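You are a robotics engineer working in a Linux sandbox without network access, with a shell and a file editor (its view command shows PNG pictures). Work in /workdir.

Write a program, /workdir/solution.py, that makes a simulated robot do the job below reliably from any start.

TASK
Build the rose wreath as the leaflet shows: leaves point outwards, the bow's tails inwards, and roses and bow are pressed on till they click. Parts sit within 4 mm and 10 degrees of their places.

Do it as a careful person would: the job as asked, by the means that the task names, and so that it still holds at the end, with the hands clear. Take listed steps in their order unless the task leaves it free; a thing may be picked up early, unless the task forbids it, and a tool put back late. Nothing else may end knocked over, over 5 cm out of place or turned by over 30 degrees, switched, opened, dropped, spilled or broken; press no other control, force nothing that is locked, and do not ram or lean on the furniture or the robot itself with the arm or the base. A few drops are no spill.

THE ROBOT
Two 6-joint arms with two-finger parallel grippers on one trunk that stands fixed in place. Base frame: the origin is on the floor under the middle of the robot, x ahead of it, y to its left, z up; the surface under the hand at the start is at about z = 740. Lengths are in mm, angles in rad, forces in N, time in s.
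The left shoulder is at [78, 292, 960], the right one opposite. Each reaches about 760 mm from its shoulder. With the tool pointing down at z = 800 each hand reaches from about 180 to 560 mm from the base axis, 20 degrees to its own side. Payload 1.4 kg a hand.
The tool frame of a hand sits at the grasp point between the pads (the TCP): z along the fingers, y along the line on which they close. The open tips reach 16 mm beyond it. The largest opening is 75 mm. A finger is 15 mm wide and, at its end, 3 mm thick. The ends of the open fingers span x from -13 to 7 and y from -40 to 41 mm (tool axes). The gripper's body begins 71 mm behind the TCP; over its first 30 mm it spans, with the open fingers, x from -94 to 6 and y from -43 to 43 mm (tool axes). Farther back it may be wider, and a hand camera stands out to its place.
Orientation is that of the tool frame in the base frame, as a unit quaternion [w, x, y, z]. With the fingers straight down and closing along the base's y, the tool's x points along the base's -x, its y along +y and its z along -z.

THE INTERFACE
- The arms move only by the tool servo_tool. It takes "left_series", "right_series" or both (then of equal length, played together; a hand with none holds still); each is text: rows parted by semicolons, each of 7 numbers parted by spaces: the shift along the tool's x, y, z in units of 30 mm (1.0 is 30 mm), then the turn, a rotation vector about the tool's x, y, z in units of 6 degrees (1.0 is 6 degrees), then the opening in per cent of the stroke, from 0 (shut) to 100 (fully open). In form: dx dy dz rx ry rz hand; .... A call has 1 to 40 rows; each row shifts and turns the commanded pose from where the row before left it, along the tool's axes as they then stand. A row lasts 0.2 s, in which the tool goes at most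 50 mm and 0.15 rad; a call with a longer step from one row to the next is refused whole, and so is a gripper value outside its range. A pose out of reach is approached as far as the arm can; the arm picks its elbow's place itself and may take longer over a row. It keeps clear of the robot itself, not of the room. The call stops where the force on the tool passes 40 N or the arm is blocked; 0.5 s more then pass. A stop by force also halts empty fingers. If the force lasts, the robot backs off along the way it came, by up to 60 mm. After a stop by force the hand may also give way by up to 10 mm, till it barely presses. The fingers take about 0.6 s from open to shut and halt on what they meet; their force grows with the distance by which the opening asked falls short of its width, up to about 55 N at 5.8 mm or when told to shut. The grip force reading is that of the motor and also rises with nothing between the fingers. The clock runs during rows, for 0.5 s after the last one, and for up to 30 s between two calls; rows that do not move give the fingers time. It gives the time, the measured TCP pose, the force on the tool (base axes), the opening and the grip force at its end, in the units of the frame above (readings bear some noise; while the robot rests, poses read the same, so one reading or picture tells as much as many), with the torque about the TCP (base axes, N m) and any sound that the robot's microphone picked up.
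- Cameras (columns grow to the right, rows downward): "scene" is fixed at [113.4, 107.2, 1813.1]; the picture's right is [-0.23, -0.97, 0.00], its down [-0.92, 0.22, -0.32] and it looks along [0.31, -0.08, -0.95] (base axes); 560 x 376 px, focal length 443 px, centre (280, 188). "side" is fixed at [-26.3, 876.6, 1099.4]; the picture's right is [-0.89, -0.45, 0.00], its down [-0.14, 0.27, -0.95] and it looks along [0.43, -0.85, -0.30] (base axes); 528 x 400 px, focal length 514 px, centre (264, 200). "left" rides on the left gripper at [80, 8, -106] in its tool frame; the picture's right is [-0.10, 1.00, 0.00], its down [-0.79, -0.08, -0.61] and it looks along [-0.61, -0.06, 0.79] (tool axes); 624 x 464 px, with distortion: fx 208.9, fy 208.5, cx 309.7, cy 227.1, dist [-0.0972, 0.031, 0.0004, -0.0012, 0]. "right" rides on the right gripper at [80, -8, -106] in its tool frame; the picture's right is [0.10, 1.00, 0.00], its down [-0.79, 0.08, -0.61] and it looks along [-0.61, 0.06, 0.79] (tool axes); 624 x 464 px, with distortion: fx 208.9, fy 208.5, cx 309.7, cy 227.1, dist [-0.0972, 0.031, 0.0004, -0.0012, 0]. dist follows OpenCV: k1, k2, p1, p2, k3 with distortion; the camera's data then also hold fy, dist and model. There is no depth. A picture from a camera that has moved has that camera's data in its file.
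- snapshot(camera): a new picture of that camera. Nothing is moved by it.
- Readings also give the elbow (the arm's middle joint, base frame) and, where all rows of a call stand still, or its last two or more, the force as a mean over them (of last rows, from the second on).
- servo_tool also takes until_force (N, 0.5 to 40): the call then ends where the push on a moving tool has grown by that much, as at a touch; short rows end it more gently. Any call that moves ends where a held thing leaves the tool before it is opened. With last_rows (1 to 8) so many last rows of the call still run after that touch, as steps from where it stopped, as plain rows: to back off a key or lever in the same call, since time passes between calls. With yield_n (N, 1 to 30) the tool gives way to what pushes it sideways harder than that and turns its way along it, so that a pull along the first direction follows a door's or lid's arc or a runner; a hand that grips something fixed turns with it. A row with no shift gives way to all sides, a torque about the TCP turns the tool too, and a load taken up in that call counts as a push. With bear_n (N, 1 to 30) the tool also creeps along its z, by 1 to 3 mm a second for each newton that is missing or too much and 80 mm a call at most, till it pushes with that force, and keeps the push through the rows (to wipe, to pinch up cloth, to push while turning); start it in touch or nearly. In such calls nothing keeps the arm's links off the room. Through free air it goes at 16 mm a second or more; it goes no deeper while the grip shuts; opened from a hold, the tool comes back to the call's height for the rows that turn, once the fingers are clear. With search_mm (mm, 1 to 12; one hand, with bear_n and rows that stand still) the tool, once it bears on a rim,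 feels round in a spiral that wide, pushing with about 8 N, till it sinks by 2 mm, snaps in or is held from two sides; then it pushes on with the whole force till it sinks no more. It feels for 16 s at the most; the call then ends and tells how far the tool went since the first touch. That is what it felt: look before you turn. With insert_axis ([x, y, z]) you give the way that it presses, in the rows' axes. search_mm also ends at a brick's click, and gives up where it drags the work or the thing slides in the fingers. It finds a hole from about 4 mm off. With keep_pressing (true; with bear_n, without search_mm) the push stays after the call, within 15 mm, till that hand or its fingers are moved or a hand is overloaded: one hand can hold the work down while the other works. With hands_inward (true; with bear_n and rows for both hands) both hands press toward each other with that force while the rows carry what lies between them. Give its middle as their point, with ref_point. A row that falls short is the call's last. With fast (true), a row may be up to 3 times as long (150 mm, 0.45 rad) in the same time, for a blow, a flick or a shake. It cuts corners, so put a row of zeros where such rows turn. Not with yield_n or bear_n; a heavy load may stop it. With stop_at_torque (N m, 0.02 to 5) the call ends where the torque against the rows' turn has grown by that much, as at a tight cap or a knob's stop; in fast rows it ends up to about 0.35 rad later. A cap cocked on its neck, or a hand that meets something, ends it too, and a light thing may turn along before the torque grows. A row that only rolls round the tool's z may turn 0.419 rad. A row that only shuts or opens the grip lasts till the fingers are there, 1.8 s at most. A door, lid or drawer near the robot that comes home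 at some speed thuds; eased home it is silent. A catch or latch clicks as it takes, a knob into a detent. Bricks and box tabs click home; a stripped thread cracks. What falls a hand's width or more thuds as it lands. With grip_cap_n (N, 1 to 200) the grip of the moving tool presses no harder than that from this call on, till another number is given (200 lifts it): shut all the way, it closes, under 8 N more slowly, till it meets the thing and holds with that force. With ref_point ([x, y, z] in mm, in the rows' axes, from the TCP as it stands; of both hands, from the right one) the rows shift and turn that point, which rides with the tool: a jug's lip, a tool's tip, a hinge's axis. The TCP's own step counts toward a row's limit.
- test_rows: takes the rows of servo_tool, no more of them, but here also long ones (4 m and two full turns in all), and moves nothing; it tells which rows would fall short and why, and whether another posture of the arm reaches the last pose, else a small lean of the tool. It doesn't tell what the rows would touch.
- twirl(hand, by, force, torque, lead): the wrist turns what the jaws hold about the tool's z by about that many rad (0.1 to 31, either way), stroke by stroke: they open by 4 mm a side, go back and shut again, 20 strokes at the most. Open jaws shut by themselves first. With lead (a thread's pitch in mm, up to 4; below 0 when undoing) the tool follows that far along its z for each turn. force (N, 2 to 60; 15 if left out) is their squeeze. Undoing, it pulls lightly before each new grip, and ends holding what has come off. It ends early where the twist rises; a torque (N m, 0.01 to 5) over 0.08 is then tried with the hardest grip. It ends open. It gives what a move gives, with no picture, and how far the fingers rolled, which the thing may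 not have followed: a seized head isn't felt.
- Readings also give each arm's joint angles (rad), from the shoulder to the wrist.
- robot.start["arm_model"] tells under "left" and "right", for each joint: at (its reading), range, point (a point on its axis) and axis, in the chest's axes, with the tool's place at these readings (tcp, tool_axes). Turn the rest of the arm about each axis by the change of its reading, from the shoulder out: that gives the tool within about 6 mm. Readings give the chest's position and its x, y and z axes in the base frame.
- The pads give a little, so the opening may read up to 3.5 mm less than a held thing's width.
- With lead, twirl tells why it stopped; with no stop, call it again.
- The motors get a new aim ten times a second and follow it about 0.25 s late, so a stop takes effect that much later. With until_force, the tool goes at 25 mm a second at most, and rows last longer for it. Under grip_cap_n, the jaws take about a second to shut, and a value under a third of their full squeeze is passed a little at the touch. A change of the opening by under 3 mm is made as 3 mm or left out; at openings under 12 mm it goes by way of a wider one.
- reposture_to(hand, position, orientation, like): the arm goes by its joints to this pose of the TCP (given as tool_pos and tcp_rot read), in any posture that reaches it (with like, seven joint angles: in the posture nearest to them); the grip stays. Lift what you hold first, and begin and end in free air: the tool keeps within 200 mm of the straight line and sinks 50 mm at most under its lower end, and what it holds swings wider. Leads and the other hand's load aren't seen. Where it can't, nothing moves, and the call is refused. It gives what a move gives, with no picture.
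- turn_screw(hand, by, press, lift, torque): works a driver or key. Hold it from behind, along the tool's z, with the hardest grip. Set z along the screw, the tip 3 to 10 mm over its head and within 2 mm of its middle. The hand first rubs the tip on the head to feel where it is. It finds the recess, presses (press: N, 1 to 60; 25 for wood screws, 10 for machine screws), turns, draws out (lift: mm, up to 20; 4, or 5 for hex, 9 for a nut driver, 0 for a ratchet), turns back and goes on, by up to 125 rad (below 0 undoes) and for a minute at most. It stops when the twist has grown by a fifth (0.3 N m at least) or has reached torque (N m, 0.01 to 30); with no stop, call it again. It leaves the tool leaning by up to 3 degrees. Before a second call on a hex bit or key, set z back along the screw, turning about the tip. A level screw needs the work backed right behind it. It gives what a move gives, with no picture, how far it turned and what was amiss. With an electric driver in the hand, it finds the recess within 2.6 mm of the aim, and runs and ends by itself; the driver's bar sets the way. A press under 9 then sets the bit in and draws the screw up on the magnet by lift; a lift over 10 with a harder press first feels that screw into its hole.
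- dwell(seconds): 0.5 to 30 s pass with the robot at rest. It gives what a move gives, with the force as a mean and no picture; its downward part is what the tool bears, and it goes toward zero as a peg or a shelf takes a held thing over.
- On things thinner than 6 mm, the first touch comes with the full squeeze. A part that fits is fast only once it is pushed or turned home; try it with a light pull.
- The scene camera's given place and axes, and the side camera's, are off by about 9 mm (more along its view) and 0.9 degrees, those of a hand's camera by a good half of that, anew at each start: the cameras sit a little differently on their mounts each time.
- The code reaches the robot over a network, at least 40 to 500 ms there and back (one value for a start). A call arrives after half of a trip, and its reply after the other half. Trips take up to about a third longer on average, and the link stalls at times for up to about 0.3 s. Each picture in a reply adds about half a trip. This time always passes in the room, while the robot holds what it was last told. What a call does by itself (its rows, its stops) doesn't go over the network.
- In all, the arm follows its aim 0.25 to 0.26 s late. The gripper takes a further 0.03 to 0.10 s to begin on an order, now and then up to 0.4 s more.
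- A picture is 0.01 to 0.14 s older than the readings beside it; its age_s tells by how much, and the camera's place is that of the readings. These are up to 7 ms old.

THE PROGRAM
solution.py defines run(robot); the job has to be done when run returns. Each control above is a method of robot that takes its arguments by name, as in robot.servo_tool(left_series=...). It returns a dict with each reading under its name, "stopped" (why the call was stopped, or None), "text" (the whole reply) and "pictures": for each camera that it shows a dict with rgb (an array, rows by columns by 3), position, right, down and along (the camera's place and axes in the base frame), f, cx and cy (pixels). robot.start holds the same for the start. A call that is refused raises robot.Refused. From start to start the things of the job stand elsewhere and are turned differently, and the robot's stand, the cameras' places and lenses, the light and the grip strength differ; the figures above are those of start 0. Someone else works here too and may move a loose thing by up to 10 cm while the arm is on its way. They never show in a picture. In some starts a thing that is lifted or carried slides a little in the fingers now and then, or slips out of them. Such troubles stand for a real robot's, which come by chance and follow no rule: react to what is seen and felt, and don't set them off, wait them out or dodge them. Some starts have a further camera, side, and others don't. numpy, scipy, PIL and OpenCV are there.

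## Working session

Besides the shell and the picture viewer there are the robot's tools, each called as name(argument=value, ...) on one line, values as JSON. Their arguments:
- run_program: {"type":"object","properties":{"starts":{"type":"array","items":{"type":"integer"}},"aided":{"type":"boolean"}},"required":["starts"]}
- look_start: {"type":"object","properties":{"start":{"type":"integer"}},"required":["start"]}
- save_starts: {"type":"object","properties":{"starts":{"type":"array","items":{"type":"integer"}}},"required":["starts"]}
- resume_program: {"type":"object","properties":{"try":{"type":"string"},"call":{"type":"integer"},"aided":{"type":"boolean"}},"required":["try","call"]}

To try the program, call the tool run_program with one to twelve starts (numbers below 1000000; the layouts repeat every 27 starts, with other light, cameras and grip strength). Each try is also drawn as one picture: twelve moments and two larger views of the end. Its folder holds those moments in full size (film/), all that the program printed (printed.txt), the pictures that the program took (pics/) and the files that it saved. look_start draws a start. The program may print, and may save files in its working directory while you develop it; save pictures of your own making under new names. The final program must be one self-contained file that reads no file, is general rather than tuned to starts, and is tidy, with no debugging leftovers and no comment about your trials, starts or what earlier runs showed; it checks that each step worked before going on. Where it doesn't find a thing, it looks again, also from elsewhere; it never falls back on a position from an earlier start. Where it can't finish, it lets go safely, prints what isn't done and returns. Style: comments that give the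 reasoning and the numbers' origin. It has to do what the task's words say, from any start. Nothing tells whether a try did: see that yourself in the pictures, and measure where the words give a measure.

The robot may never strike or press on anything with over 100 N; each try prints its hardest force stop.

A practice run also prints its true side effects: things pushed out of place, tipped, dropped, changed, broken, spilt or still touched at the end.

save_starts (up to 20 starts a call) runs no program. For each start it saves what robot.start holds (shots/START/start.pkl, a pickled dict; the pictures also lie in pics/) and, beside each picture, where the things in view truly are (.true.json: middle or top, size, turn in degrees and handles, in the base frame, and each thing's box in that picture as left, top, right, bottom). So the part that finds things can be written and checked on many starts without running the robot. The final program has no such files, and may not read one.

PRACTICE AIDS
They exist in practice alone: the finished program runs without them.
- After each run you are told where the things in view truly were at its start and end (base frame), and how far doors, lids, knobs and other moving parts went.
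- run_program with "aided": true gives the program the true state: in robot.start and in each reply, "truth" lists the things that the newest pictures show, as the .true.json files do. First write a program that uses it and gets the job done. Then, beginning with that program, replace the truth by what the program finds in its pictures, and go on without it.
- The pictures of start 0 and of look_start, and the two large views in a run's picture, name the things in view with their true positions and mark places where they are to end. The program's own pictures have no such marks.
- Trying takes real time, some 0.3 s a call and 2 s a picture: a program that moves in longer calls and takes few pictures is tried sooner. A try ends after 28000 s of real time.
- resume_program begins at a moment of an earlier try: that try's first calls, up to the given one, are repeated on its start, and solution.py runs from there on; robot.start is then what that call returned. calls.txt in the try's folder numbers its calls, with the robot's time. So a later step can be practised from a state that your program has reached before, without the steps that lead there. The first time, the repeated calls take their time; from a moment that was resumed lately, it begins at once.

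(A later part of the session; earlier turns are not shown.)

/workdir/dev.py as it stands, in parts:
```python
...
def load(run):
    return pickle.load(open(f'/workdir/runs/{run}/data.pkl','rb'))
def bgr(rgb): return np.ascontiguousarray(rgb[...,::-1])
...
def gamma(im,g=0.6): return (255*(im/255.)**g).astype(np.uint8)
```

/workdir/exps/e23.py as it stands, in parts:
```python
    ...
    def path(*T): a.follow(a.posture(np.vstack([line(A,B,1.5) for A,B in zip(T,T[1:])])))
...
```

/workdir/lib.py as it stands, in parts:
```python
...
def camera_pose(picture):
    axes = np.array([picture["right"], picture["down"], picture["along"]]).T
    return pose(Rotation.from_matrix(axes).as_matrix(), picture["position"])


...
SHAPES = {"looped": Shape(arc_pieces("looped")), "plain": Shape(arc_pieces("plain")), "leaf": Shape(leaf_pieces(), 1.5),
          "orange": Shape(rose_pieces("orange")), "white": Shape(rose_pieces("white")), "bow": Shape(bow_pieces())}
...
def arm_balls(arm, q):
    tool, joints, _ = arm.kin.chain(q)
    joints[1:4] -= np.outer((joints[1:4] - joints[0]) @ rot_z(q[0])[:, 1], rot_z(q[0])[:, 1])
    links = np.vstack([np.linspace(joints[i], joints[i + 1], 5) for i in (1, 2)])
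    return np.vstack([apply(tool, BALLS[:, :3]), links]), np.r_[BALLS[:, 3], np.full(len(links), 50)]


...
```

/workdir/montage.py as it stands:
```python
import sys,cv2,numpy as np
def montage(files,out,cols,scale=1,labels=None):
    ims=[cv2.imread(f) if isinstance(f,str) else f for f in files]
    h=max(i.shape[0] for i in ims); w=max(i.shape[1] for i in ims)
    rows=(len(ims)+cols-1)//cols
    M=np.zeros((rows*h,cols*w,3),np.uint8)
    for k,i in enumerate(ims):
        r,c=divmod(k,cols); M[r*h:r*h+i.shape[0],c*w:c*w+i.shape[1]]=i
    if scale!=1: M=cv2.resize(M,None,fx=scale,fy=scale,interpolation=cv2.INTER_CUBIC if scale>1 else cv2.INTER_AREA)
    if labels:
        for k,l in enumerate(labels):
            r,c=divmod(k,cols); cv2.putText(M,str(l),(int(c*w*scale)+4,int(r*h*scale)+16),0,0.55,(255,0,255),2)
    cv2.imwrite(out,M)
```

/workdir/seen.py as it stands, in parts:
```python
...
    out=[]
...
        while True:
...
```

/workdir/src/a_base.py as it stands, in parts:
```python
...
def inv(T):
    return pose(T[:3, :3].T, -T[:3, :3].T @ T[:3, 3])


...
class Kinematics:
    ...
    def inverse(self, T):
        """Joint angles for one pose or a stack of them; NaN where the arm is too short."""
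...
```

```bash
    builder = Builder(robot)
    try:
        builder.survey()
        builder.build()
    except (Trouble, robot.Refused) as trouble:
        print("Stopped:", trouble)
    builder.finish()
EOF
python3 - <<'EOF'
def sub(f,a,b):
    s=open(f).read(); assert s.count(a)==1,(f,a); open(f,'w').write(s.replace(a,b))
f='/workdir/src/h_bench.py'
sub(f,'''    def around(self, point, *skipped):
        return [(shape, T) for shape, T in self.things(*skipped) if np.linalg.norm(apply(T, shape.middle) - point) < 190]''','''    def around(self, point, *skipped, radius=190):
        return [(shape, T) for shape, T in self.things(*skipped) if np.linalg.norm(apply(T, shape.middle) - point) < radius]''')
sub(f,'''    def view_of(self, target, wish, arms, distances=(165, 215, 290), learn=True):
        """A picture of a point, by the first of the arms that can get one."""''','''    def stand(self, target, wish, arms, distances=(165, 215, 290)):
        """Bring the first of some arms that can see a point to its viewpoint, and give that arm."""''')
sub(f,'''                return self.snap(arm, learn)
''','''                return arm
''')
sub(f,'''self.view_of(point, wish, [arm, self.other(arm)]))''','''self.snap(self.stand(point, wish, [arm, self.other(arm)]), learn=True))''')
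sub(f,'''                    views.append(self.view_of(point, lambda ways: 3 - 3 * ways[:, 2], [self.nearest_arm(point)], (270, 330)))''','''                    views.append(self.snap(self.stand(point, lambda ways: 3 - 3 * ways[:, 2], [self.nearest_arm(point)], (270, 330)), learn=True))''')
sub('/workdir/src/i_wreath.py','''        others = [each for each in bench.parts if each is not part and each not in arcs.values()]
''','')
sub('/workdir/src/a_base.py','''def note(*a): pass  #DEV
''','''def note(*a): pass  #DEV
def checkpoint(*a): pass  #DEV
''')
EOF
mv exps/dev.py exps/dev_old.py
cat > exps/dev.py <<'EOF'
import pickle,time,os,json,traceback,resource
np.set_printoptions(precision=1,suppress=True,linewidth=250)
class Counted:
    def __init__(s,r,n=0): s.r,s.n,s.start,s.Refused,s.truth=r,n,r.start,r.Refused,r.start.get('truth')
    def __getattr__(s,name):
        f=getattr(s.r,name)
        def g(**k):
            s.n+=1; r=f(**k)
            if r.get('truth'): s.truth=r['truth']
            if r.get('heard') or r.get('stopped'): say('  !!',r.get('heard'),r.get('stopped'))
            return r
        return g
ROBOT=None
def say(*a):
    with open('log.txt','a') as f: print('%4d'%ROBOT.n,*a,file=f)
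def note(b,view,reply): view.picture['call']=ROBOT.n; view.picture['cam']=view.arm.side
def mark(views,tag,*items):
    with open('marks.pkl','ab') as f:
        for v in views:
            if 'call' in v.picture: pickle.dump(dict(call=v.picture['call'],cam=v.picture['cam'],T=v.T,tag=tag,items=[i for i in items if i[0]]),f)
class Pk(pickle.Pickler):
    def persistent_id(s,o):
        if o is ROBOT: return 'robot'
        if isinstance(o,Shape): return 'S'+next(k for k in SHAPES if SHAPES[k] is o)
        if isinstance(o,type) and o.__module__==__name__: return 'C'+o.__name__
class Un(pickle.Unpickler):
    def persistent_load(s,p): return ROBOT if p=='robot' else SHAPES[p[1:]] if p[0]=='S' else globals()[p[1:]]
def checkpoint(b):
    import gzip
    b.bench.ground.grown={}
    with gzip.open('state%d.pkl'%ROBOT.n,'wb',1) as f: Pk(f).dump(b)
    say('--- cpu %.0f real %.0f mem %d'%(time.process_time(),time.time()-T0,resource.getrusage(0).ru_maxrss/1024))
def restore(path):
    import gzip
    b=Un(gzip.open(path,'rb')).load()
    for a in b.bench.arms:
        if a.load: grasps_of(a.load.kind).opening(np.array([a.grasp]))
    return b
T0=time.time(); RESUME=None; STOP=None
def run(robot):
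    global ROBOT
    cv2.setNumThreads(1)
    ROBOT=Counted(robot,RESUME[1] if RESUME else 0)
    try:
        if RESUME: b=restore('/workdir/runs/%s/state%d.pkl'%RESUME)
        else: b=Builder(ROBOT); b.survey(); say('missing',b.bench.missing())
        if STOP:
            adv=Builder.advance; Builder.advance=lambda s:not STOP(s) and adv(s)
        b.build(); checkpoint(b)
        if not STOP: b.finish()
    except Exception: print(traceback.format_exc()[-1500:]); say(traceback.format_exc())
EOF
cat > seen.py <<'EOF'
import sys,os
from dev import *
def marks(run):
    out=[]
    with open(f'/workdir/runs/{run}/marks.pkl','rb') as f:
        while True:
            try: out.append(pickle.load(f))
            except EOFError: return out
def picture(run,call,cam):
    base=f'/workdir/runs/{run}/pics/{call:03d}_{cam}'; p=json.load(open(base+'.json')); p['rgb']=cv2.imread(base+'.png')[...,::-1].copy(); return p
def overlay(v,items,X,size,W=310):
    im,f=zoom(v.picture,X,size,W,v.T,True); im=gamma(im,.7)
    for sh,T in items:
        c=sh.outline(v,T)[0]
        if len(c):
            for u in f(apply(T,sh.marks[c])): cv2.circle(im,tuple((u*16).astype(int)),9,(255,0,255),-1,cv2.LINE_AA,4)
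    return im
if __name__=='__main__':
    # seen.py run size(0=auto) calls(a-b,c,...) [cols] [focus x,y,z]: zoomed overlays of marked pictures
    run=sys.argv[1]; size=float(sys.argv[2]); cols=int(sys.argv[4]) if len(sys.argv)>4 else 4; ims=[]
    spans=[[int(x) for x in s.split('-')] for s in sys.argv[3].split(',')]
    for l in marks(run):
        if not l['items'] or not any(s[0]<=l['call']<=s[-1] for s in spans): continue
        v=View(picture(run,l['call'],l['cam']),l['T']); k,T=l['items'][0]
        im=overlay(v,[(SHAPES[k],T) for k,T in l['items']],apply(T,eval(sys.argv[5]) if len(sys.argv)>5 else SHAPES[k].middle),size or (190 if k in('plain','looped') else 90),1400//cols); cv2.putText(im,'%d %s %s'%(l['call'],l['cam'][0],l['tag']),(4,16),0,.5,(0,255,255),1); ims.append(im)
    montage(ims[:24],'/workdir/tmp/seen.png',cols)
EOF
echo "STOP=lambda b:len(b.wreath.arcs)==4" > exps/x.py
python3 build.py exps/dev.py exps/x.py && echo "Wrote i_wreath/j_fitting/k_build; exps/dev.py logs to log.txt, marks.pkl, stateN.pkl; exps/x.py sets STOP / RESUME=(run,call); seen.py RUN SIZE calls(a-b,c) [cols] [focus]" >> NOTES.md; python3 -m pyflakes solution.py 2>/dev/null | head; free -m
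```

```text
               total        used        free      shared  buff/cache   available
Mem:            3984         267        3800          13          83        3717
Swap:              0           0           0
```

run_program(starts=[0], aided=true)

```text
start 0: the program ran to its end; ended at 1710 s after 1023 calls; force stops 0; side effects: wreath arc1 is still touched; picture: runs/034_start0/film.png
truly, at the start (base frame, mm): looped wreath arc middle [584.0, 93.0, 751.0], turned -84.0 degrees; plain wreath arc middle [593.0, 306.0, 757.0], turned -77.0 degrees; plain wreath arc middle [460.0, 399.0, 765.0], turned -90.0 degrees; plain wreath arc middle [370.0, 463.0, 765.0], turned -108.0 degrees; leaf sprig middle [457.0, 239.0, 742.0], turned 67.0 degrees; leaf sprig middle [477.0, -160.0, 759.0], turned 0.0 degrees; leaf sprig middle [280.0, -104.0, 749.0], turned 7.0 degrees; leaf sprig middle [616.0, -58.0, 742.0], turned 74.0 degrees; leaf sprig middle [603.0, -300.0, 742.0], turned -58.0 degrees; wreath rose middle [343.0, 71.0, 756.0], turned -41.0 degrees; wreath rose middle [365.0, -329.0, 756.0], turned 51.0 degrees; wreath rose middle [402.0, -160.0, 770.0], turned -90.0 degrees; wreath rose middle [354.0, -253.0, 770.0], turned -13.0 degrees; wreath rose middle [266.0, -32.0, 756.0], turned 49.0 degrees; wreath rose middle [267.0, -286.0, 756.0], turned 55.0 degrees; satin bow middle [298.0, 231.0, 754.0], turned -148.0 degrees
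truly, at the end (base frame, mm): looped wreath arc middle [461.0, 73.0, 751.0], turned -90.0 degrees; plain wreath arc middle [306.0, 80.0, 760.0], turned 90.0 degrees; plain wreath arc middle [377.0, 146.0, 751.0], turned -1.0 degrees; plain wreath arc middle [373.0, 8.0, 751.0], turned 177.0 degrees; leaf sprig middle [362.0, -103.0, 756.0], turned -149.0 degrees; leaf sprig middle [477.0, -160.0, 759.0], turned 0.0 degrees; leaf sprig middle [280.0, -104.0, 749.0], turned 7.0 degrees; leaf sprig middle [616.0, -58.0, 742.0], turned 74.0 degrees; leaf sprig middle [603.0, -300.0, 742.0], turned -58.0 degrees; wreath rose middle [538.0, 208.0, 756.0], turned 10.0 degrees; wreath rose middle [365.0, -329.0, 756.0], turned 51.0 degrees; wreath rose middle [402.0, -160.0, 770.0], turned -90.0 degrees; wreath rose middle [354.0, -253.0, 770.0], turned -13.0 degrees; wreath rose middle [480.0, 340.0, 770.0], turned -6.0 degrees; wreath rose middle [267.0, -286.0, 756.0], turned 55.0 degrees; satin bow middle [382.0, 352.0, 768.0], turned -90.0 degrees
Setback: the plain arc does not sit in its place
Setback: stopped in row 5 (left hand): the held thing left the tool; the commanded pose is now the measured one
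Setback: no plain arc is found
Setback: the wreath has moved
Setback: the wreath has moved
Setback: no free way for the right arm
Setback: no free way for the right arm
Setback: no free way for the right arm
Setback: no free way for the right arm
Setback: no free way for the right arm
Setback: no free way for the right arm
```

```bash
cd /workdir && grep -v "^ *[0-9]*   find" runs/034_start0/log.txt | cut -c1-200 | head -150
```

```text
 119 missing []
 119 --- cpu 40 real 136 mem 492
 119 FETCH orange [332.9  72.2 755.4] tilt 0
 125   plan 3.6 left grip 0 cost 0.0 lean 2 room 0.43 at [333.3  70.9 754.1]
 127     before [0.6 0.5 0.5] [135.] [162.]
 132     width 41.6 44 [-0.9  0.4  0. ]
 134     held 0 [ 0.8  0.3  0.7 -0.9  1.3  0.2] [106.] [124.]
 134 --- cpu 43 real 150 mem 492
 134   BRING 3.6 seat None [530.  209.  765.8] lean 2 room 0.27
 141 --- cpu 44 real 157 mem 492
 141 FETCH looped [575.2  93.  749.9] tilt 1
 146   plan 1.1 left grip 2 cost 0.8 lean 22 room 0.21 at [574.5  92.4 751.3]
 149     before [ 0.4 -0.1 -0.7] [341.] [483.]
 155     width 33.2 34.6 [-2.4  1.6 -0.5]
 157     held 0 [-0.   0.3 -1.4  0.2  0.7 -0.6] [289.] [368.]
 157 --- cpu 46 real 168 mem 492
 157   BRING 0.2 seat (0, 0) [456.1 104.5 760.8] lean 23 room 0.58
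 171 --- cpu 47 real 179 mem 492
 171 FETCH plain [360.3 465.  765.6] tilt 0
 175     holds plain 1 [314.8  17.4  14.7] [  -0.3    0.1 -108.6]
 175     holds plain 3 [-453.9  -14.9   14.7] [-0.1 -0.3 71.4]
 175   plan 0.1 left grip 0 cost 0.1 lean 0 room 0.63 at [361.5 465.5 765.5]
 178     before [ 0.6  0.6 -0. ] [462.] [532.]
 183     width 34.0 34.6 [-0.2 -0.5  0.5]
 185     held 0 [ 0.1 -0.8  1.2  0.4  0.2 -3.8] [428.] [484.]
 185 --- cpu 49 real 190 mem 492
 185   BRING 4.5 seat None [355.  -94.5 771.9] lean 0 room 0.24
 197 --- cpu 49 real 202 mem 492
 197 FETCH plain [ 362.2 -100.6  765.3] tilt 0
 205     holds plain 1 [-250.6   19.4   12.7] [-0.3  0.2 29.9]
 205     holds plain 3 [111.4 -16.9  12.7] [   0.2    0.4 -150.1]
 205   plan 0.3 left grip 0 cost 0.2 lean 0 room 0.28 at [361.4 -99.8 763.5]
 210     before [2.  1.1 0.6] [459.] [523.]
 221     width 33.6 34.6 [ 1.2  0.1 -0.4]
 223     held 0 [-2.9 -1.2  1.9 -0.1 -0.2 -0.5] [408.] [448.]
 223 --- cpu 51 real 219 mem 492
 223   BRING 0.0 seat (3, 0) [376.2   1.6 758.6] lean 0 room 0.37
 227     measure [ 0.   0.2  0.1  0.2 -0.6  0.2] [396.] [426.] ring 0.89 [ 1.1 -0.3 -0.1]
 235     measure [ 0.  -0.   0.1 -0.1 -0.1  0. ] [379.] [430.] ring 0.87 [0.8 1.  0.4]
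 241    arc over 1 [0. 0. 0.] [-0.4  0.4 15.4]
 243     measure [-0.1 -0.  -0.  -0.1  0.1  0. ] [382.] [429.] ring 0.88 [-1.4 -1.  -1. ]
 243    arc down [ 0.2  2.5 14.6] [ 0.  -0.6  5.6]
 253     measure [-0.  0. -0.  0. -0.  0.] [375.] [433.] ring 0.89 [0.2 1.3 0.8]
 256    arc over 1 [0. 0. 0.] [-0.2  0.7 15.9]
 258     measure [ 0. -0.  0. -0. -0. -0.] [373.] [429.] ring 0.89 [-0.1 -1.  -0.5]
 258    arc down [-1.1  2.1 14.4] [ 0.1 -0.5  4.7]
 263     measure [-0.  0. -0.  0. -0. -0.] [376.] [432.] ring 0.88 [1.  0.8 0.5]
 269    arc over 1 [-0.4  0.4  0. ] [-0.5  0.3 15.7]
 271     measure [ 0.  -0.  -0.1 -0.3 -1.2 -0. ] [367.] [423.] ring 0.88 [-0.5 -0.3 -0.4]
 271    arc down [-1.   1.4 14.5] [ 1.4 -1.5  6.2]
 281     measure [-0.  -0.   0.  -0.   0.1  0. ] [374.] [424.] ring 0.89 [0.9 0.1 0.5]
 286    arc over 1 [ 0.1 -0.8  0. ] [ 0.5 -0.4 15.8]
 288     measure [-0.   0.   0.1  0.2 -0.1  0. ] [386.] [439.] ring 0.91 [-0.8 -0.8 -0.5]
 288    arc down [ 4.5  0.7 15. ] [ 0.6 -0.1  3. ]
 296     measure [-0.   0.   0.  -0.1  0.1  0. ] [379.] [427.] ring 0.89 [-0.5  0.8  0.1]
 303    arc over 1 [0.6 0.8 0. ] [ 0.3  1.3 16. ]
 305     measure [ 0.   0.  -0.   0.1 -0.  -0. ] [372.] [426.] ring 0.88 [-0.3 -0.5 -0.2]
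 305    arc down [ 0.7  2.9 14.7] [-2.3  1.5  3.5]
 317     measure [-0.   0.  -0.  -0.1  0.1  0. ] [388.] [434.] ring 0.89 [-0.3  1.3  0. ]
 327    arc over 1 [-1.2 -0.2  0. ] [-0.6 -0.1 15. ]
 329     measure [-0.  -0.1 -0.   0.2  0.2 -0.1] [370.] [432.] ring 0.88 [ 1.2 -0.7  0.2]
 329    arc down [-0.7 -0.4  9.9] [-1.7  1.7  1.6]
 333     measure [-0.6  0.3 -1.9  0.1  0.3  0. ] [415.] [455.] ring 0.86 [1.2 2.7 0.3]
 333     holds plain 3 [-1.1 -0.7  1.4] [ 0.1  0.1 -1.4]
 333 --- cpu 53 real 297 mem 492
 333 FETCH plain [450.9 400.4 765.2] tilt 1
 337     holds plain 1 [245.5 -72.7  14.4] [ -0.5  -0.1 -91.3]
 337   plan 0.1 left grip 0 cost 0.1 lean 0 room 0.33 at [451.3 399.8 765.3]
 340     before [-0.3  1.2 -0.1] [415.] [534.]
 346     width 33.6 34.6 [ 0.8  0.6 -1.3]
 348     held 0 [ 0.2 -1.7 -0.4 -0.1  1.1  1.4] [344.] [442.]
 348 --- cpu 55 real 306 mem 492
 348   BRING 0.0 seat (1, 0) [378.9 163.5 758.3] lean 1 room 0.62
 352     measure [ 0.2 -0.2 -0.5 -0.3 -0.3 -0. ] [346.] [422.] ring 0.93 [ 2.  -0.8 -0.3] [ 1.8  0.1 -0.1]
 356     measure [ 0.  -0.   0.2  0.3 -0.3 -0.1] [330.] [424.] ring 0.93 [-0.4  0.1 -0.2] [-0.6  0.3 -0.2]
 361    arc over -1 [0. 0. 0.] [-0.   0.1 16. ]
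 363     measure [-0.   0.1  0.   0.3  0.1  0. ] [354.] [446.] ring 0.93 [ 0.4 -0.9  0.3] [ 0.1 -1.   0.2]
 363    arc down [0.8 0.7 6.6] [0.5 0.4 1.7]
 367     measure [-1.2  0.3 -0.3  0.2 -0.6 -0. ] [388.] [474.] ring 0.92 [-0.  -0.1  0.2] [-0.8  0.1  0.1]
 367     holds plain 1 [-0.2  0.7  0.3] [-0.7 -0.1  0.8]
 367 --- cpu 56 real 321 mem 492
 367 FETCH leaf [447.4 239.4 741.5] tilt 34
 371   plan 10.4 left grip 0 cost 0.1 lean 4 room 0.59 at [448.2 239.6 741.4]
 374     before [ 0.8 -0.2  0.4] [169.] [197.]
 378     width 36.4 37.2 [ 1.2 -0.2  0.3]
 380     held 0 [ 0.6  0.9  0.2  0.2 -0.2 -0.5] [162.] [195.]
 380 --- cpu 57 real 331 mem 492
 380   BRING 10.3 seat None [ 343.5 -106.1  772.9] lean 3 room 0.24
 389 --- cpu 58 real 341 mem 492
 389 FETCH plain [585.1 307.7 755.7] tilt 10
 394     holds plain 2 [-268.9 -221.7    6.3] [  15.6   -5.2 -165.6]
 394   plan 2.3 left grip 2 cost 1.1 lean 17 room 0.07 at [584.4 305.9 757.2]
 397     before [3.7 1.2 0.8] [486.] [572.]
 411     width 32.8 34.6 [ 2.5 -2.1 -2.6]
 413     held 0 [-1.5  1.4 -4.1 -3.   0.5  0.3] [454.] [539.]
 413 --- cpu 59 real 356 mem 492
 413   BRING 0.1 seat (2, 0) [307.2  61.9 767.2] lean 20 room 0.41
 421     measure [-0.1 -0.2 -1.   1.1  0.4 -0.1] [  0. 322.] [  0. 373.] ring 0.72 [0.7 2.2 1.1] [0.5 1.3 1.2] [1.2 1.6 1. ]
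 434     measure [-0.  -0.1 -0.2 -0.1  0.1 -0. ] [  0. 341.] [  0. 391.] ring 0.72 [-0.4 -0.3 -0.2] [ 0.2 -0.1 -0.2] [-1.3  1.2 -0.3]
 445    arc over -1 [0. 0. 0.] [ 0.9  5.1 11.4]
 448     measure [-0.1 -0.  -0.1  1.2  0.1  0. ] [  0. 341.] [  0. 385.] ring 0.73 [-0.6  0.7 -0.5] [-0.5  0.2 -0.3] [-0.8  0.8 -0.5]
 448    arc down [ 0.   4.5 11.4] [ 7.6  0.7 16.4] [ 0.6 -0.5  0.4]
 461     measure [0.  0.  0.1 0.  0.1 0. ] [  0. 351.] [  0. 395.] ring 0.71 [ 0.2 -0.3  0.6] [-0.3  0.1  0.4] [ 0.6 -0.5  0.6]
 472    arc over -1 [0. 0. 0.] [ 1.4  2.9 12.8]
 475     measure [-0.  -0.   0.1  0.3  0.2  0. ] [  0. 344.] [  0. 377.] ring 0.70 [-1.2 -0.3 -0.7] [-1.1 -0.3 -0.6] [-1.2 -0.1 -0.6]
 475    arc down [0.1 1.7 8.4] [ 4.4 -0.4 14.2] [ 1.8 -2.4  0.1]
 488     measure [-0.  -0.  -0.1 -0.1 -0.   0. ] [  0. 345.] [  0. 384.] ring 0.67 [-1.6  0.3  0.4] [-1.6  1.4  0.5] [-0.8 -0.3  0.5]
 498    arc over 1 [-0.4  0.4  0. ] [ 1.6 -5.7 10.2]
 501     measure [ 0.2 -0.2 -1.  -4.3 -1.5 -0.7] [  0. 282.] [  0. 384.] ring 0.70 [-4.1  0.9 -1.3] [-4.6  1.8 -1.4] [-3.2 -0.1 -0.9]
 501    arc down [-0.3 -0.4  7.7] [-0.3 -5.9  8.7] [-2.2  3.6  5.4]
 506     measure [-3.1 -2.9 -0.8 -4.4  0.6 -2.9] [  0. 276.] [ 57. 429.] ring 0.63 [-3.8  0.9  0.5] [-5.3 -1.8  0.4] [-2.8 -1.   0.3]
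 506     holds plain 2 [ 0.8 -4.1  7.6] [ 1.  -0.2 -3.8]
 506 SETBACK the plain arc does not sit in its place
 506 --- cpu 62 real 434 mem 492
 506 FETCH bow [288.1 231.8 753.7] tilt 0
 513   plan 3.7 left grip 1 cost 0.0 lean 0 room 0.78 at [289.1 232.1 754.3]
 515     before [-0.3 -0.5 -0.3] [430.] [449.]
 525     width 60.8 62.6 [ 0.3  0.8 -0.8]
 527     held 0 [ 0.4 -0.9  0.7 -1.   1.  -0.2] [430.] [455.]
 527 --- cpu 64 real 448 mem 492
 527   BRING 3.7 seat None [391.8 354.  777.7] lean 1 room 0.64
 535 --- cpu 64 real 453 mem 492
 535 FETCH plain [301.4  91.7 758.5] tilt 1
 539     holds plain 2 [ 0.4 -1.1  4.7] [ 5.4  3.4 -0.9]
 539   plan 0.1 left grip 0 cost 0.1 lean 6 room 0.80 at [301.8  88.7 755.6]
 543     before [ 0.  -0.3  0.1] [326.] [368.]
 553     width 33.6 34.6 [-0.4  0.9  0.2]
 554   !! None stopped in row 5 (left hand): the held thing left the tool; the commanded pose is now the measured one
 554 SETBACK stopped in row 5 (left hand): the held thing left the tool; the commanded pose is now the measured one
 554 --- cpu 65 real 465 mem 492
 595 SETBACK no plain arc is found
 595 --- cpu 75 real 503 mem 492
 623 --- cpu 83 real 533 mem 492
 623 FETCH plain [305.6  97.2 751.1] tilt 1
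 633     holds plain 2 [-3.2 -8.8  0.2] [ -0.1  -0.1 -14.3]
 633   plan 0.1 left grip 0 cost 0.1 lean 0 room 0.76 at [305.4  96.5 751.1]
 636     before [ 0.1  0.2 -0.1] [222.] [378.]
 639     width 34.0 34.6 [-1.   0.2 -0.6]
 641     held 29 [-0.9 -7.7  2.3 -0.8 -1.5  5.2] [165.] [418.]
 641 --- cpu 87 real 550 mem 492
 641   BRING 6.0 seat None [480.1 429.6 789. ] lean 18 room 0.49
 648 --- cpu 87 real 558 mem 492
 648 FETCH plain [470.7 438.2 786.3] tilt 18
 652     holds plain 2 [-171.1 -362.3   15.3] [  -0.1    0.3 -179. ]
 652   plan 0.1 left grip 0 cost 0.1 lean 0 room 0.37 at [472.1 450.5 766.1]
 655     before [ 0.  -0.3 -0.5] [462.] [533.]
 659     width 33.6 34.6 [-0.5  1.   1.1]
 661     held 0 [ 0.5  1.4  1.3  0.1  0.6 -3.3] [433.] [471.]
 661 --- cpu 89 real 568 mem 492
 661   BRING 4.7 seat None [480.  438.6 771.8] lean 1 room 0.42
```

View /workdir/runs/034_start0/film.png

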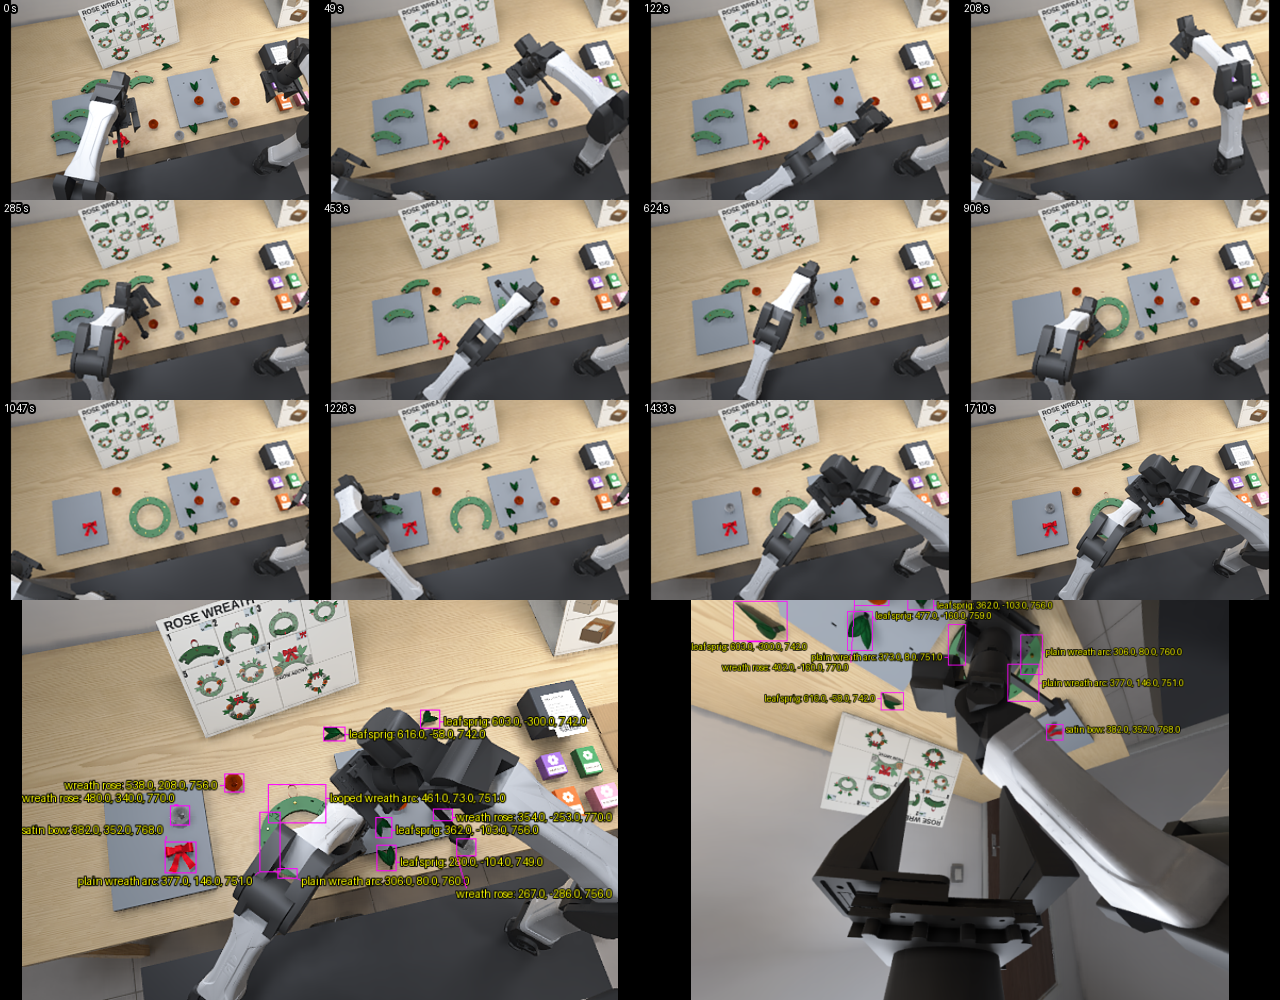

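```bash
cd /workdir && grep -v "^ *[0-9]*   find" runs/034_start0/log.txt | cut -c1-220 | tail -42 | grep -v cpu | head -30; python3 - <<'EOF'
from seen import *
ims=[]
for c,cam in ((420,'right'),(421,'left'),(500,'right'),(501,'left')):
    ims.append(cv2.rotate(bgr(picture('034_start0',c,cam)['rgb']),cv2.ROTATE_180))
montage(ims,'tmp/a.png',2)
EOF
sed -n 418,436p runs/034_start0/calls.txt | tr '\n' ';'
```

```text
 888     measure [ 0.   0.   0.1  0.2 -0.2 -0. ] [ 46. 373.] [ 59. 405.] ring 0.80 [-0.2  0.7  0.3] [-0.3  0.7  0.3] [-0.1  0.6  0.3]
 899    arc over -1 [0.6 0.8 0. ] [ 4.8  1.2 13.1]
 902     measure [-0.   0.1  0.4  0.8 -0.2 -0. ] [ 40. 373.] [ 42. 408.] ring 0.82 [ 0.3 -0.3 -0.3] [ 0.3 -0.4 -0.3] [ 0.2 -0.2 -0.3]
 902    arc down [ 5.5  0.9 14. ] [ 0.7 -6.6 17.2] [ 0.  -0.9  4. ]
 915     measure [ 0.   0.   0.1  0.1 -0.  -0. ] [ 40. 375.] [ 42. 409.] ring 0.82 [-0.1 -0.3  0.6] [-0.1 -0.2  0.6] [-0.1 -0.2  0.5]
 926    arc over -1 [-1.2 -0.2  0. ] [ 5.   1.4 13.7]
 929     measure [-0.  -0.   0.3  0.4 -0.   0. ] [ 40. 371.] [ 42. 403.] ring 0.82 [-0.4 -0.3 -0.7] [-0.3 -0.4 -0.7] [-0.4 -0.2 -0.6]
 929    arc down [ 5.3  1.1 14.1] [ 1.  -6.  17.2] [-0.6  0.3  4. ]
 942     measure [-0.  -0.  -0.1 -0.   0.2  0. ] [ 24. 350.] [ 26. 392.] ring 0.82 [0.  1.1 0.3] [ 0.  -0.8  0.8] [-0.4  0.9  0.1]
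 953    arc over -1 [ 1.1 -0.7  0. ] [-1.   2.4 10.7]
 956     measure [ 0.  -0.   0.   0.1  0.2 -0. ] [ 27. 348.] [ 30. 387.] ring 0.82 [ 1.  -0.6 -0.4] [ 0.3 -1.5 -0.7] [ 1.2 -0.8 -0.3]
 956    arc down [-0.4  0.7  7.7] [ 3.6  2.6 13.3] [-1.2  1.5  6. ]
 969     measure [ 0.   0.   0.1  0.1 -0.  -0. ] [ 16. 353.] [ 18. 405.] ring 0.82 [-1.6  0.9 -0.1] [-1.4  1.6  0.2] [-1.3  0.8 -0.1]
 980    arc over 1 [-0.4  1.4  0. ] [ 3.4  0.2 13.7]
 983     measure [-0.1 -0.   0.1  0.   0.2 -0. ] [ 44. 356.] [ 57. 394.] ring 0.77 [-1.1 -1.8 -0.9] [-0.9 -1.4 -1.2] [-1.1 -1.5 -0.6]
 983    arc down [ 0.5  1.5 17.1] [ 3.5  0.5 12.4] [-1.5  4.  12. ]
 996     measure [0.  0.  0.  0.1 0.1 0. ] [ 25. 365.] [ 29. 404.] ring 0.80 [-2.1  1.5  1.6] [-4.4  0.1  1.6] [-0.3  0.1  1.3]
1007    arc over -1 [-0.7 -1.4  0. ] [2.3 5.2 6.2]
1010     measure [-0.  -0.  -0.   0.   0.1 -0. ] [ 34. 365.] [ 35. 403.] ring 0.74 [-1.6  3.  -0.6] [-4.1  0.7 -1. ] [ 0.4  0.2 -0.4]
1010    arc down [-0.2  1.7  5.2] [ 6.2 -1.1 12.9] [ 2.3 -3.   7.8]
1023     measure [ 0.1  0.   0.1 -0.  -0.1  0. ] [ 22. 337.] [ 26. 394.] ring 0.33 [-0.2  3.4  0.3] [1.5 5.2 0.6] [-0.9  3.6  0.1]
1023     measure [ 0.1  0.   0.  -0.  -0.  -0. ] [ 17. 332.] [ 18. 370.] ring 0.75 [ 0.1 -3.8  0.5] [ 3.1 -0.   0.9] [-1.8 -2.   0.3]
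1023 SETBACK the wreath has moved
1023   BRING 11.6 seat None [608.6 208.6 759.6] lean 12 room 0.12
1023 SETBACK no free way for the right arm
1023   BRING 11.6 seat None [608.6 208.6 759.6] lean 12 room 0.12
1023 SETBACK no free way for the right arm
1023   BRING 11.6 seat None [608.6 208.6 759.6] lean 12 room 0.12
1023 SETBACK no free way for the right arm
1023   BRING 11.6 seat None [608.6 208.6 759.6] lean 12 room 0.12
418 771.4 s servo_tool;419 775.2 s servo_tool;420 775.4 s snapshot;421 775.5 s snapshot;422 776.6 s servo_tool;423 778.0 s servo_tool;424 779.5 s servo_tool;425 780.9 s servo_tool;426 782.3 s servo_tool;427 783.8 s servo_tool;428 785.2 s servo_tool;429 786.6 s servo_tool;430 788.0 s servo_tool;431 789.4 s servo_tool;432 790.9 s servo_tool;433 791.0 s snapshot;434 791.1 s snapshot;435 793.1 s servo_tool;436 794.5 s servo_tool;Traceback (most recent call last):
  File "<stdin>", line 4, in <module>
  File "/workdir/seen.py", line 10, in picture
    base=f'/workdir/runs/{run}/pics/{call:03d}_{cam}'; p=json.load(open(base+'.json')); p['rgb']=cv2.imread(base+'.png')[...,::-1].copy(); return p
                                                                   ~~~~^^^^^^^^^^^^^^
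FileNotFoundError: [Errno 2] No such file or directory: '/workdir/runs/034_start0/pics/420_right.json'
```

View /workdir/tmp/a.png

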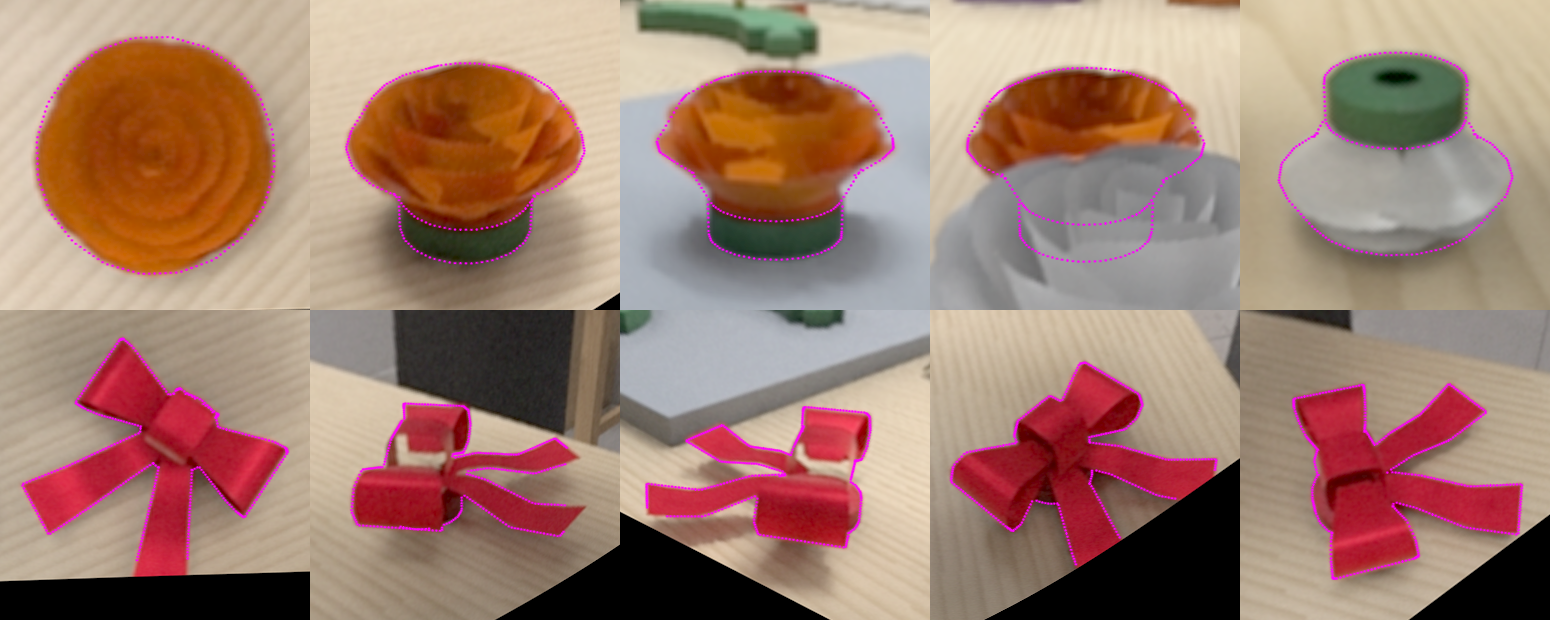

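```bash
cd /workdir && ls runs/034_start0/pics | grep png | wc -l; ls runs/034_start0/pics | grep png | tr '\n' ' ' | cut -c1-900; ls runs/034_start0 | tr '\n' ' '
```

```text
213
000_left.png 000_right.png 000_scene.png 000_side.png 004_scene.png 006_left.png 009_left.png 011_left.png 014_left.png 016_left.png 019_left.png 021_left.png 024_left.png 029_right.png 031_right.png 034_right.png 036_right.png 039_right.png 041_right.png 044_right.png 046_right.png 051_left.png 053_left.png 056_left.png 064_right.png 067_right.png 071_right.png 076_right.png 080_right.png 085_right.png 091_left.png 095_left.png 100_left.png 1012_right.png 1013_left.png 1025_right.png 1026_left.png 1039_right.png 1040_left.png 1053_right.png 1054_left.png 1067_right.png 1068_left.png 106_right.png 1080_right.png 1081_left.png 108_right.png 110_right.png 116_left.png 118_left.png 121_left.png 123_scene.png 125_left.png 127_left.png 129_left.png 132_left.png 138_right.png 140_right.png 142_right.png 144_right.png 149_left.png 151_left.png 153_left.png 161_left.png 172_left.png 174_left.png
calls.txt film film.png log.txt marks.pkl pics printed.txt solution.py state1023.pkl state119.pkl state134.pkl state141.pkl state157.pkl state171.pkl state185.pkl state197.pkl state223.pkl state333.pkl state348.pkl state367.pkl state380.pkl state389.pkl state413.pkl state506.pkl state527.pkl state535.pkl state554.pkl state595.pkl state623.pkl state641.pkl state648.pkl state661.pkl state669.pkl state690.pkl state698.pkl state710.pkl state733.pkl state741.pkl state759.pkl 
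```

```bash
cd /workdir && python3 - <<'EOF'
s=open('seen.py').read()
s=s.replace('''    base=f'/workdir/runs/{run}/pics/{call:03d}_{cam}';''','''    snaps=[int(l.split()[0]) for l in open(f'/workdir/runs/{run}/calls.txt') if 'snapshot' in l]
    files=sorted(glob.glob(f'/workdir/runs/{run}/pics/*.png'),key=lambda f:int(os.path.basename(f).split('_')[0]))
    base=files[snaps.index(call)-len(snaps)][:-4]; assert cam is None or base.endswith(cam),base
   ''').replace("def picture(run,call,cam)","def picture(run,call,cam=None)")
open('seen.py','w').write(s)
open('raw.py','w').write('''from seen import *
ims=[]
for c in sys.argv[2].split(','):
    p=picture(sys.argv[1],int(c)); im=gamma(bgr(p['rgb']),.8); ims.append(cv2.rotate(im,cv2.ROTATE_180) if 'dist' in p else im)
montage(ims,'tmp/a.png',min(len(ims),int(sys.argv[3]) if len(sys.argv)>3 else 2),labels=sys.argv[2].split(','))
''')
EOF
python3 raw.py 034_start0 420,421,500,501
```

```text
(no output)
```

View /workdir/tmp/a.png

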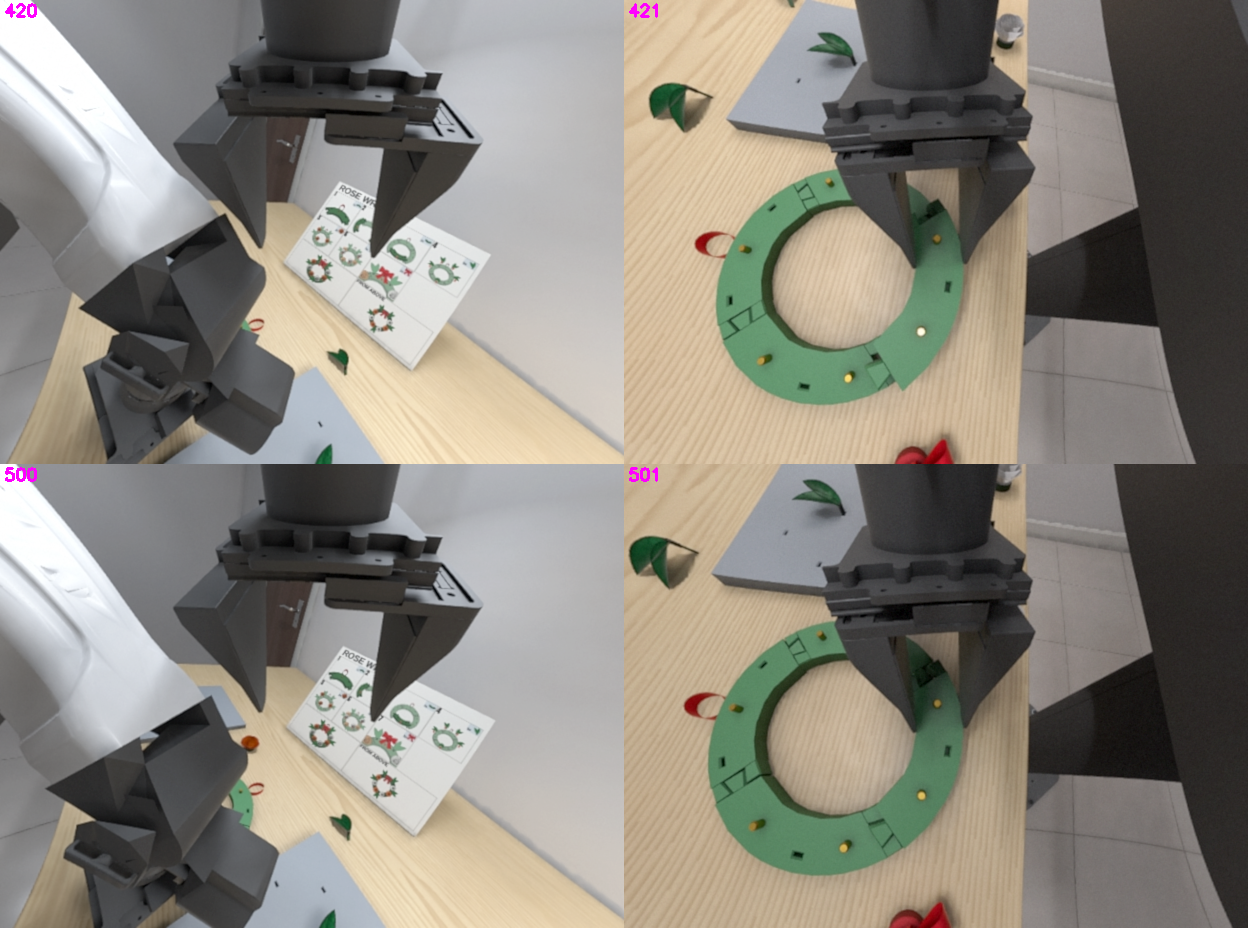

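```bash
cd /workdir && cat >> dev.py <<'EOF'
import gzip,lib
class Un(pickle.Unpickler):
    def persistent_load(s,p): return None if p=='robot' else SHAPES[p[1:]] if p[0]=='S' else getattr(lib,p[1:])
def state(run,n): return Un(gzip.open(f'/workdir/runs/{run}/state{n}.pkl')).load()
EOF
python3 - <<'EOF'
from seen import *
run='034_start0'; b=state(run,413); L,R=b.bench.arms
snaps=[int(l.split()[0]) for l in open(f'/workdir/runs/{run}/calls.txt') if 'snapshot' in l]
def q(a,c): return a.kin.inverse(camera_pose(picture(run,c))@inv(a.mount))
for c in [226,234,242,351,355]+[c for c in snaps if 415<c<506][::2]:
    qr,ql=q(R,c),q(L,c+1); A,B=arm_balls(L,ql),arm_balls(R,qr); D=np.linalg.norm(A[0][:,None]-B[0],axis=2)-A[1][:,None]-B[1]
    print(c,(qr*1000).round(),(ql*1000).round(),'apart %.0f'%D.min(),np.unravel_index(D.argmin(),D.shape))
print(A[0].round(),B[0].round())
EOF
```

```text
Traceback (most recent call last):
  File "<stdin>", line 6, in <module>
  File "<stdin>", line 4, in q
  File "/workdir/seen.py", line 12, in picture
    base=files[snaps.index(call)-len(snaps)][:-4]; assert cam is None or base.endswith(cam),base
               ~~~~~~~~~~~^^^^^^
ValueError: 226 is not in list
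```

```bash
cd /workdir && grep snapshot runs/034_start0/calls.txt | awk '{printf $1" "}' | cut -c1-700; echo; python3 - <<'EOF'
from seen import *
print([(m['call'],m['cam'][0]) for m in marks('034_start0') if m['tag']=='measure'][:44])
EOF
grep -v -E "servo_tool$|snapshot$" runs/034_start0/calls.txt | head; tail -2 runs/034_start0/calls.txt
```

```text
3 5 7 9 11 13 15 17 19 22 24 26 28 30 32 34 36 39 41 43 49 52 55 59 63 67 72 76 80 85 87 89 94 96 98 100 102 104 106 108 113 115 117 119 123 125 127 134 144 146 149 157 169 171 173 175 178 185 203 205 210 223 227 235 243 253 258 263 271 281 288 296 305 317 329 333 335 337 340 348 352 356 363 367 369 371 374 380 392 394 397 413 420 421 433 434 447 448 460 461 474 475 487 488 500 501 505 506 511 513 515 527 537 539 543 558 560 562 564 566 568 570 572 574 576 581 583 585 587 591 593 595 597 599 601 603 605 608 610 612 614 619 621 623 625 627 629 631 633 636 641 650 652 655 661 672 674 677 690 697 698 715 719 724 733 743 745 749 759 766 767 779 780 793 794 806 807 820 821 833 834 847 848 860 861

[(227, 'l'), (235, 'l'), (243, 'l'), (253, 'l'), (258, 'l'), (263, 'l'), (271, 'l'), (281, 'l'), (288, 'l'), (296, 'l'), (305, 'l'), (317, 'l'), (329, 'l'), (333, 'l'), (352, 'l'), (356, 'l'), (363, 'l'), (367, 'l'), (420, 'r'), (421, 'l'), (433, 'r'), (434, 'l'), (447, 'r'), (448, 'l'), (460, 'r'), (461, 'l'), (474, 'r'), (475, 'l'), (487, 'r'), (488, 'l'), (500, 'r'), (501, 'l'), (505, 'r'), (506, 'l'), (697, 'r'), (698, 'l'), (697, 'r'), (698, 'l'), (766, 'r'), (767, 'l'), (779, 'r'), (780, 'l'), (793, 'r'), (794, 'l')]
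1022 1709.8 s snapshot
1023 1710.0 s snapshot
```

```bash
cd /workdir && python3 - <<'EOF'
from seen import *
np.set_printoptions(precision=0)
run='034_start0'; b=state(run,413); L,R=b.bench.arms
def q(a,c): return a.kin.inverse(camera_pose(picture(run,c))@inv(a.mount))
for c in (420,433,447,460,474,487,500,505,697,766,779):
    qr,ql=q(R,c),q(L,c+1); A,B=arm_balls(L,ql),arm_balls(R,qr); D=np.linalg.norm(A[0][:,None]-B[0],axis=2)-A[1][:,None]-B[1]
    print(c,(qr*1000).round(),(ql*1000).round(),'apart %.0f'%D.min(),np.unravel_index(D.argmin(),D.shape)[0],np.unravel_index(D.argmin(),D.shape)[1])
print(L.kin.low*1000,L.kin.high*1000)
qr,ql=q(R,420),q(L,421); print(np.c_[arm_balls(L,ql)[0],arm_balls(R,qr)[0]])
EOF
```

```text
420 [ 685.  330. 1185. 1058. 1755. -209.] [ 874.  921. 1355. 1159. 1660. -433.] apart 37 3 0
433 [ 689.  329. 1193. 1052. 1755. -209.] [ 872.  881. 1444. 1085. 1644. -468.] apart 42 3 0
447 [ 690.  327. 1196. 1051. 1755. -209.] [ 874.  850. 1477. 1034. 1621. -481.] apart 39 3 0
460 [ 691.  325. 1200. 1049. 1755. -209.] [ 876.  835. 1494. 1027. 1619. -482.] apart 38 3 0
474 [ 692.  324. 1201. 1048. 1755. -209.] [ 864.  833. 1514.  995. 1621. -481.] apart 40 3 0
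487 [ 692.  324. 1202. 1048. 1755. -210.] [ 858.  813. 1546.  971. 1618. -481.] apart 41 3 0
500 [ 692.  323. 1203. 1047. 1755. -210.] [ 901.  907. 1452. 1069. 1690. -418.] apart 55 3 0
505 [ 693.  323. 1203. 1047. 1755. -210.] [ 934. 1028. 1180. 1342. 1693. -349.] apart 43 3 0
697 [  89.  508. 1845.  573. 1147.  -47.] [ 836.  541. 1971.  590. 1556. -686.] apart 158 2 1
766 [ 804.  100. 1259. 1212. 1671.  210.] [ 910.  808. 1560.  969. 1652. -435.] apart 55 3 0
779 [ 806.  101. 1252. 1212. 1673.  207.] [ 903.  804. 1601.  919. 1646. -437.] apart 65 3 0
[-2583. -1536.    35. -1536.    35. -2059.] [3019. 2059. 3054. 1536. 3107. 2059.]
[[ 309.   54.  790.  424.  -54. 1061.]
 [ 320.   19.  823.  415.  -45. 1108.]
 [ 329.  -10.  858.  402.  -40. 1154.]
 [ 339.  -33.  936.  360.  -55. 1221.]
 [ 314.   56.  907.  347.  -99. 1136.]
 [ 303.  103.  926.  318. -136. 1114.]
 [  58.  297.  960.   75. -287.  960.]
 [  52.  290. 1000.   92. -274. 1022.]
 [  46.  283. 1040.  109. -260. 1085.]
 [  40.  276. 1080.  125. -247. 1147.]
 [  34.  269. 1120.  142. -233. 1210.]
 [  34.  269. 1120.  142. -233. 1210.]
 [  27.  261. 1091.  189. -195. 1228.]
 [  21.  254. 1063.  235. -157. 1246.]
 [  15.  246. 1035.  282. -119. 1265.]
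 [   8.  238. 1007.  329.  -81. 1283.]]
```

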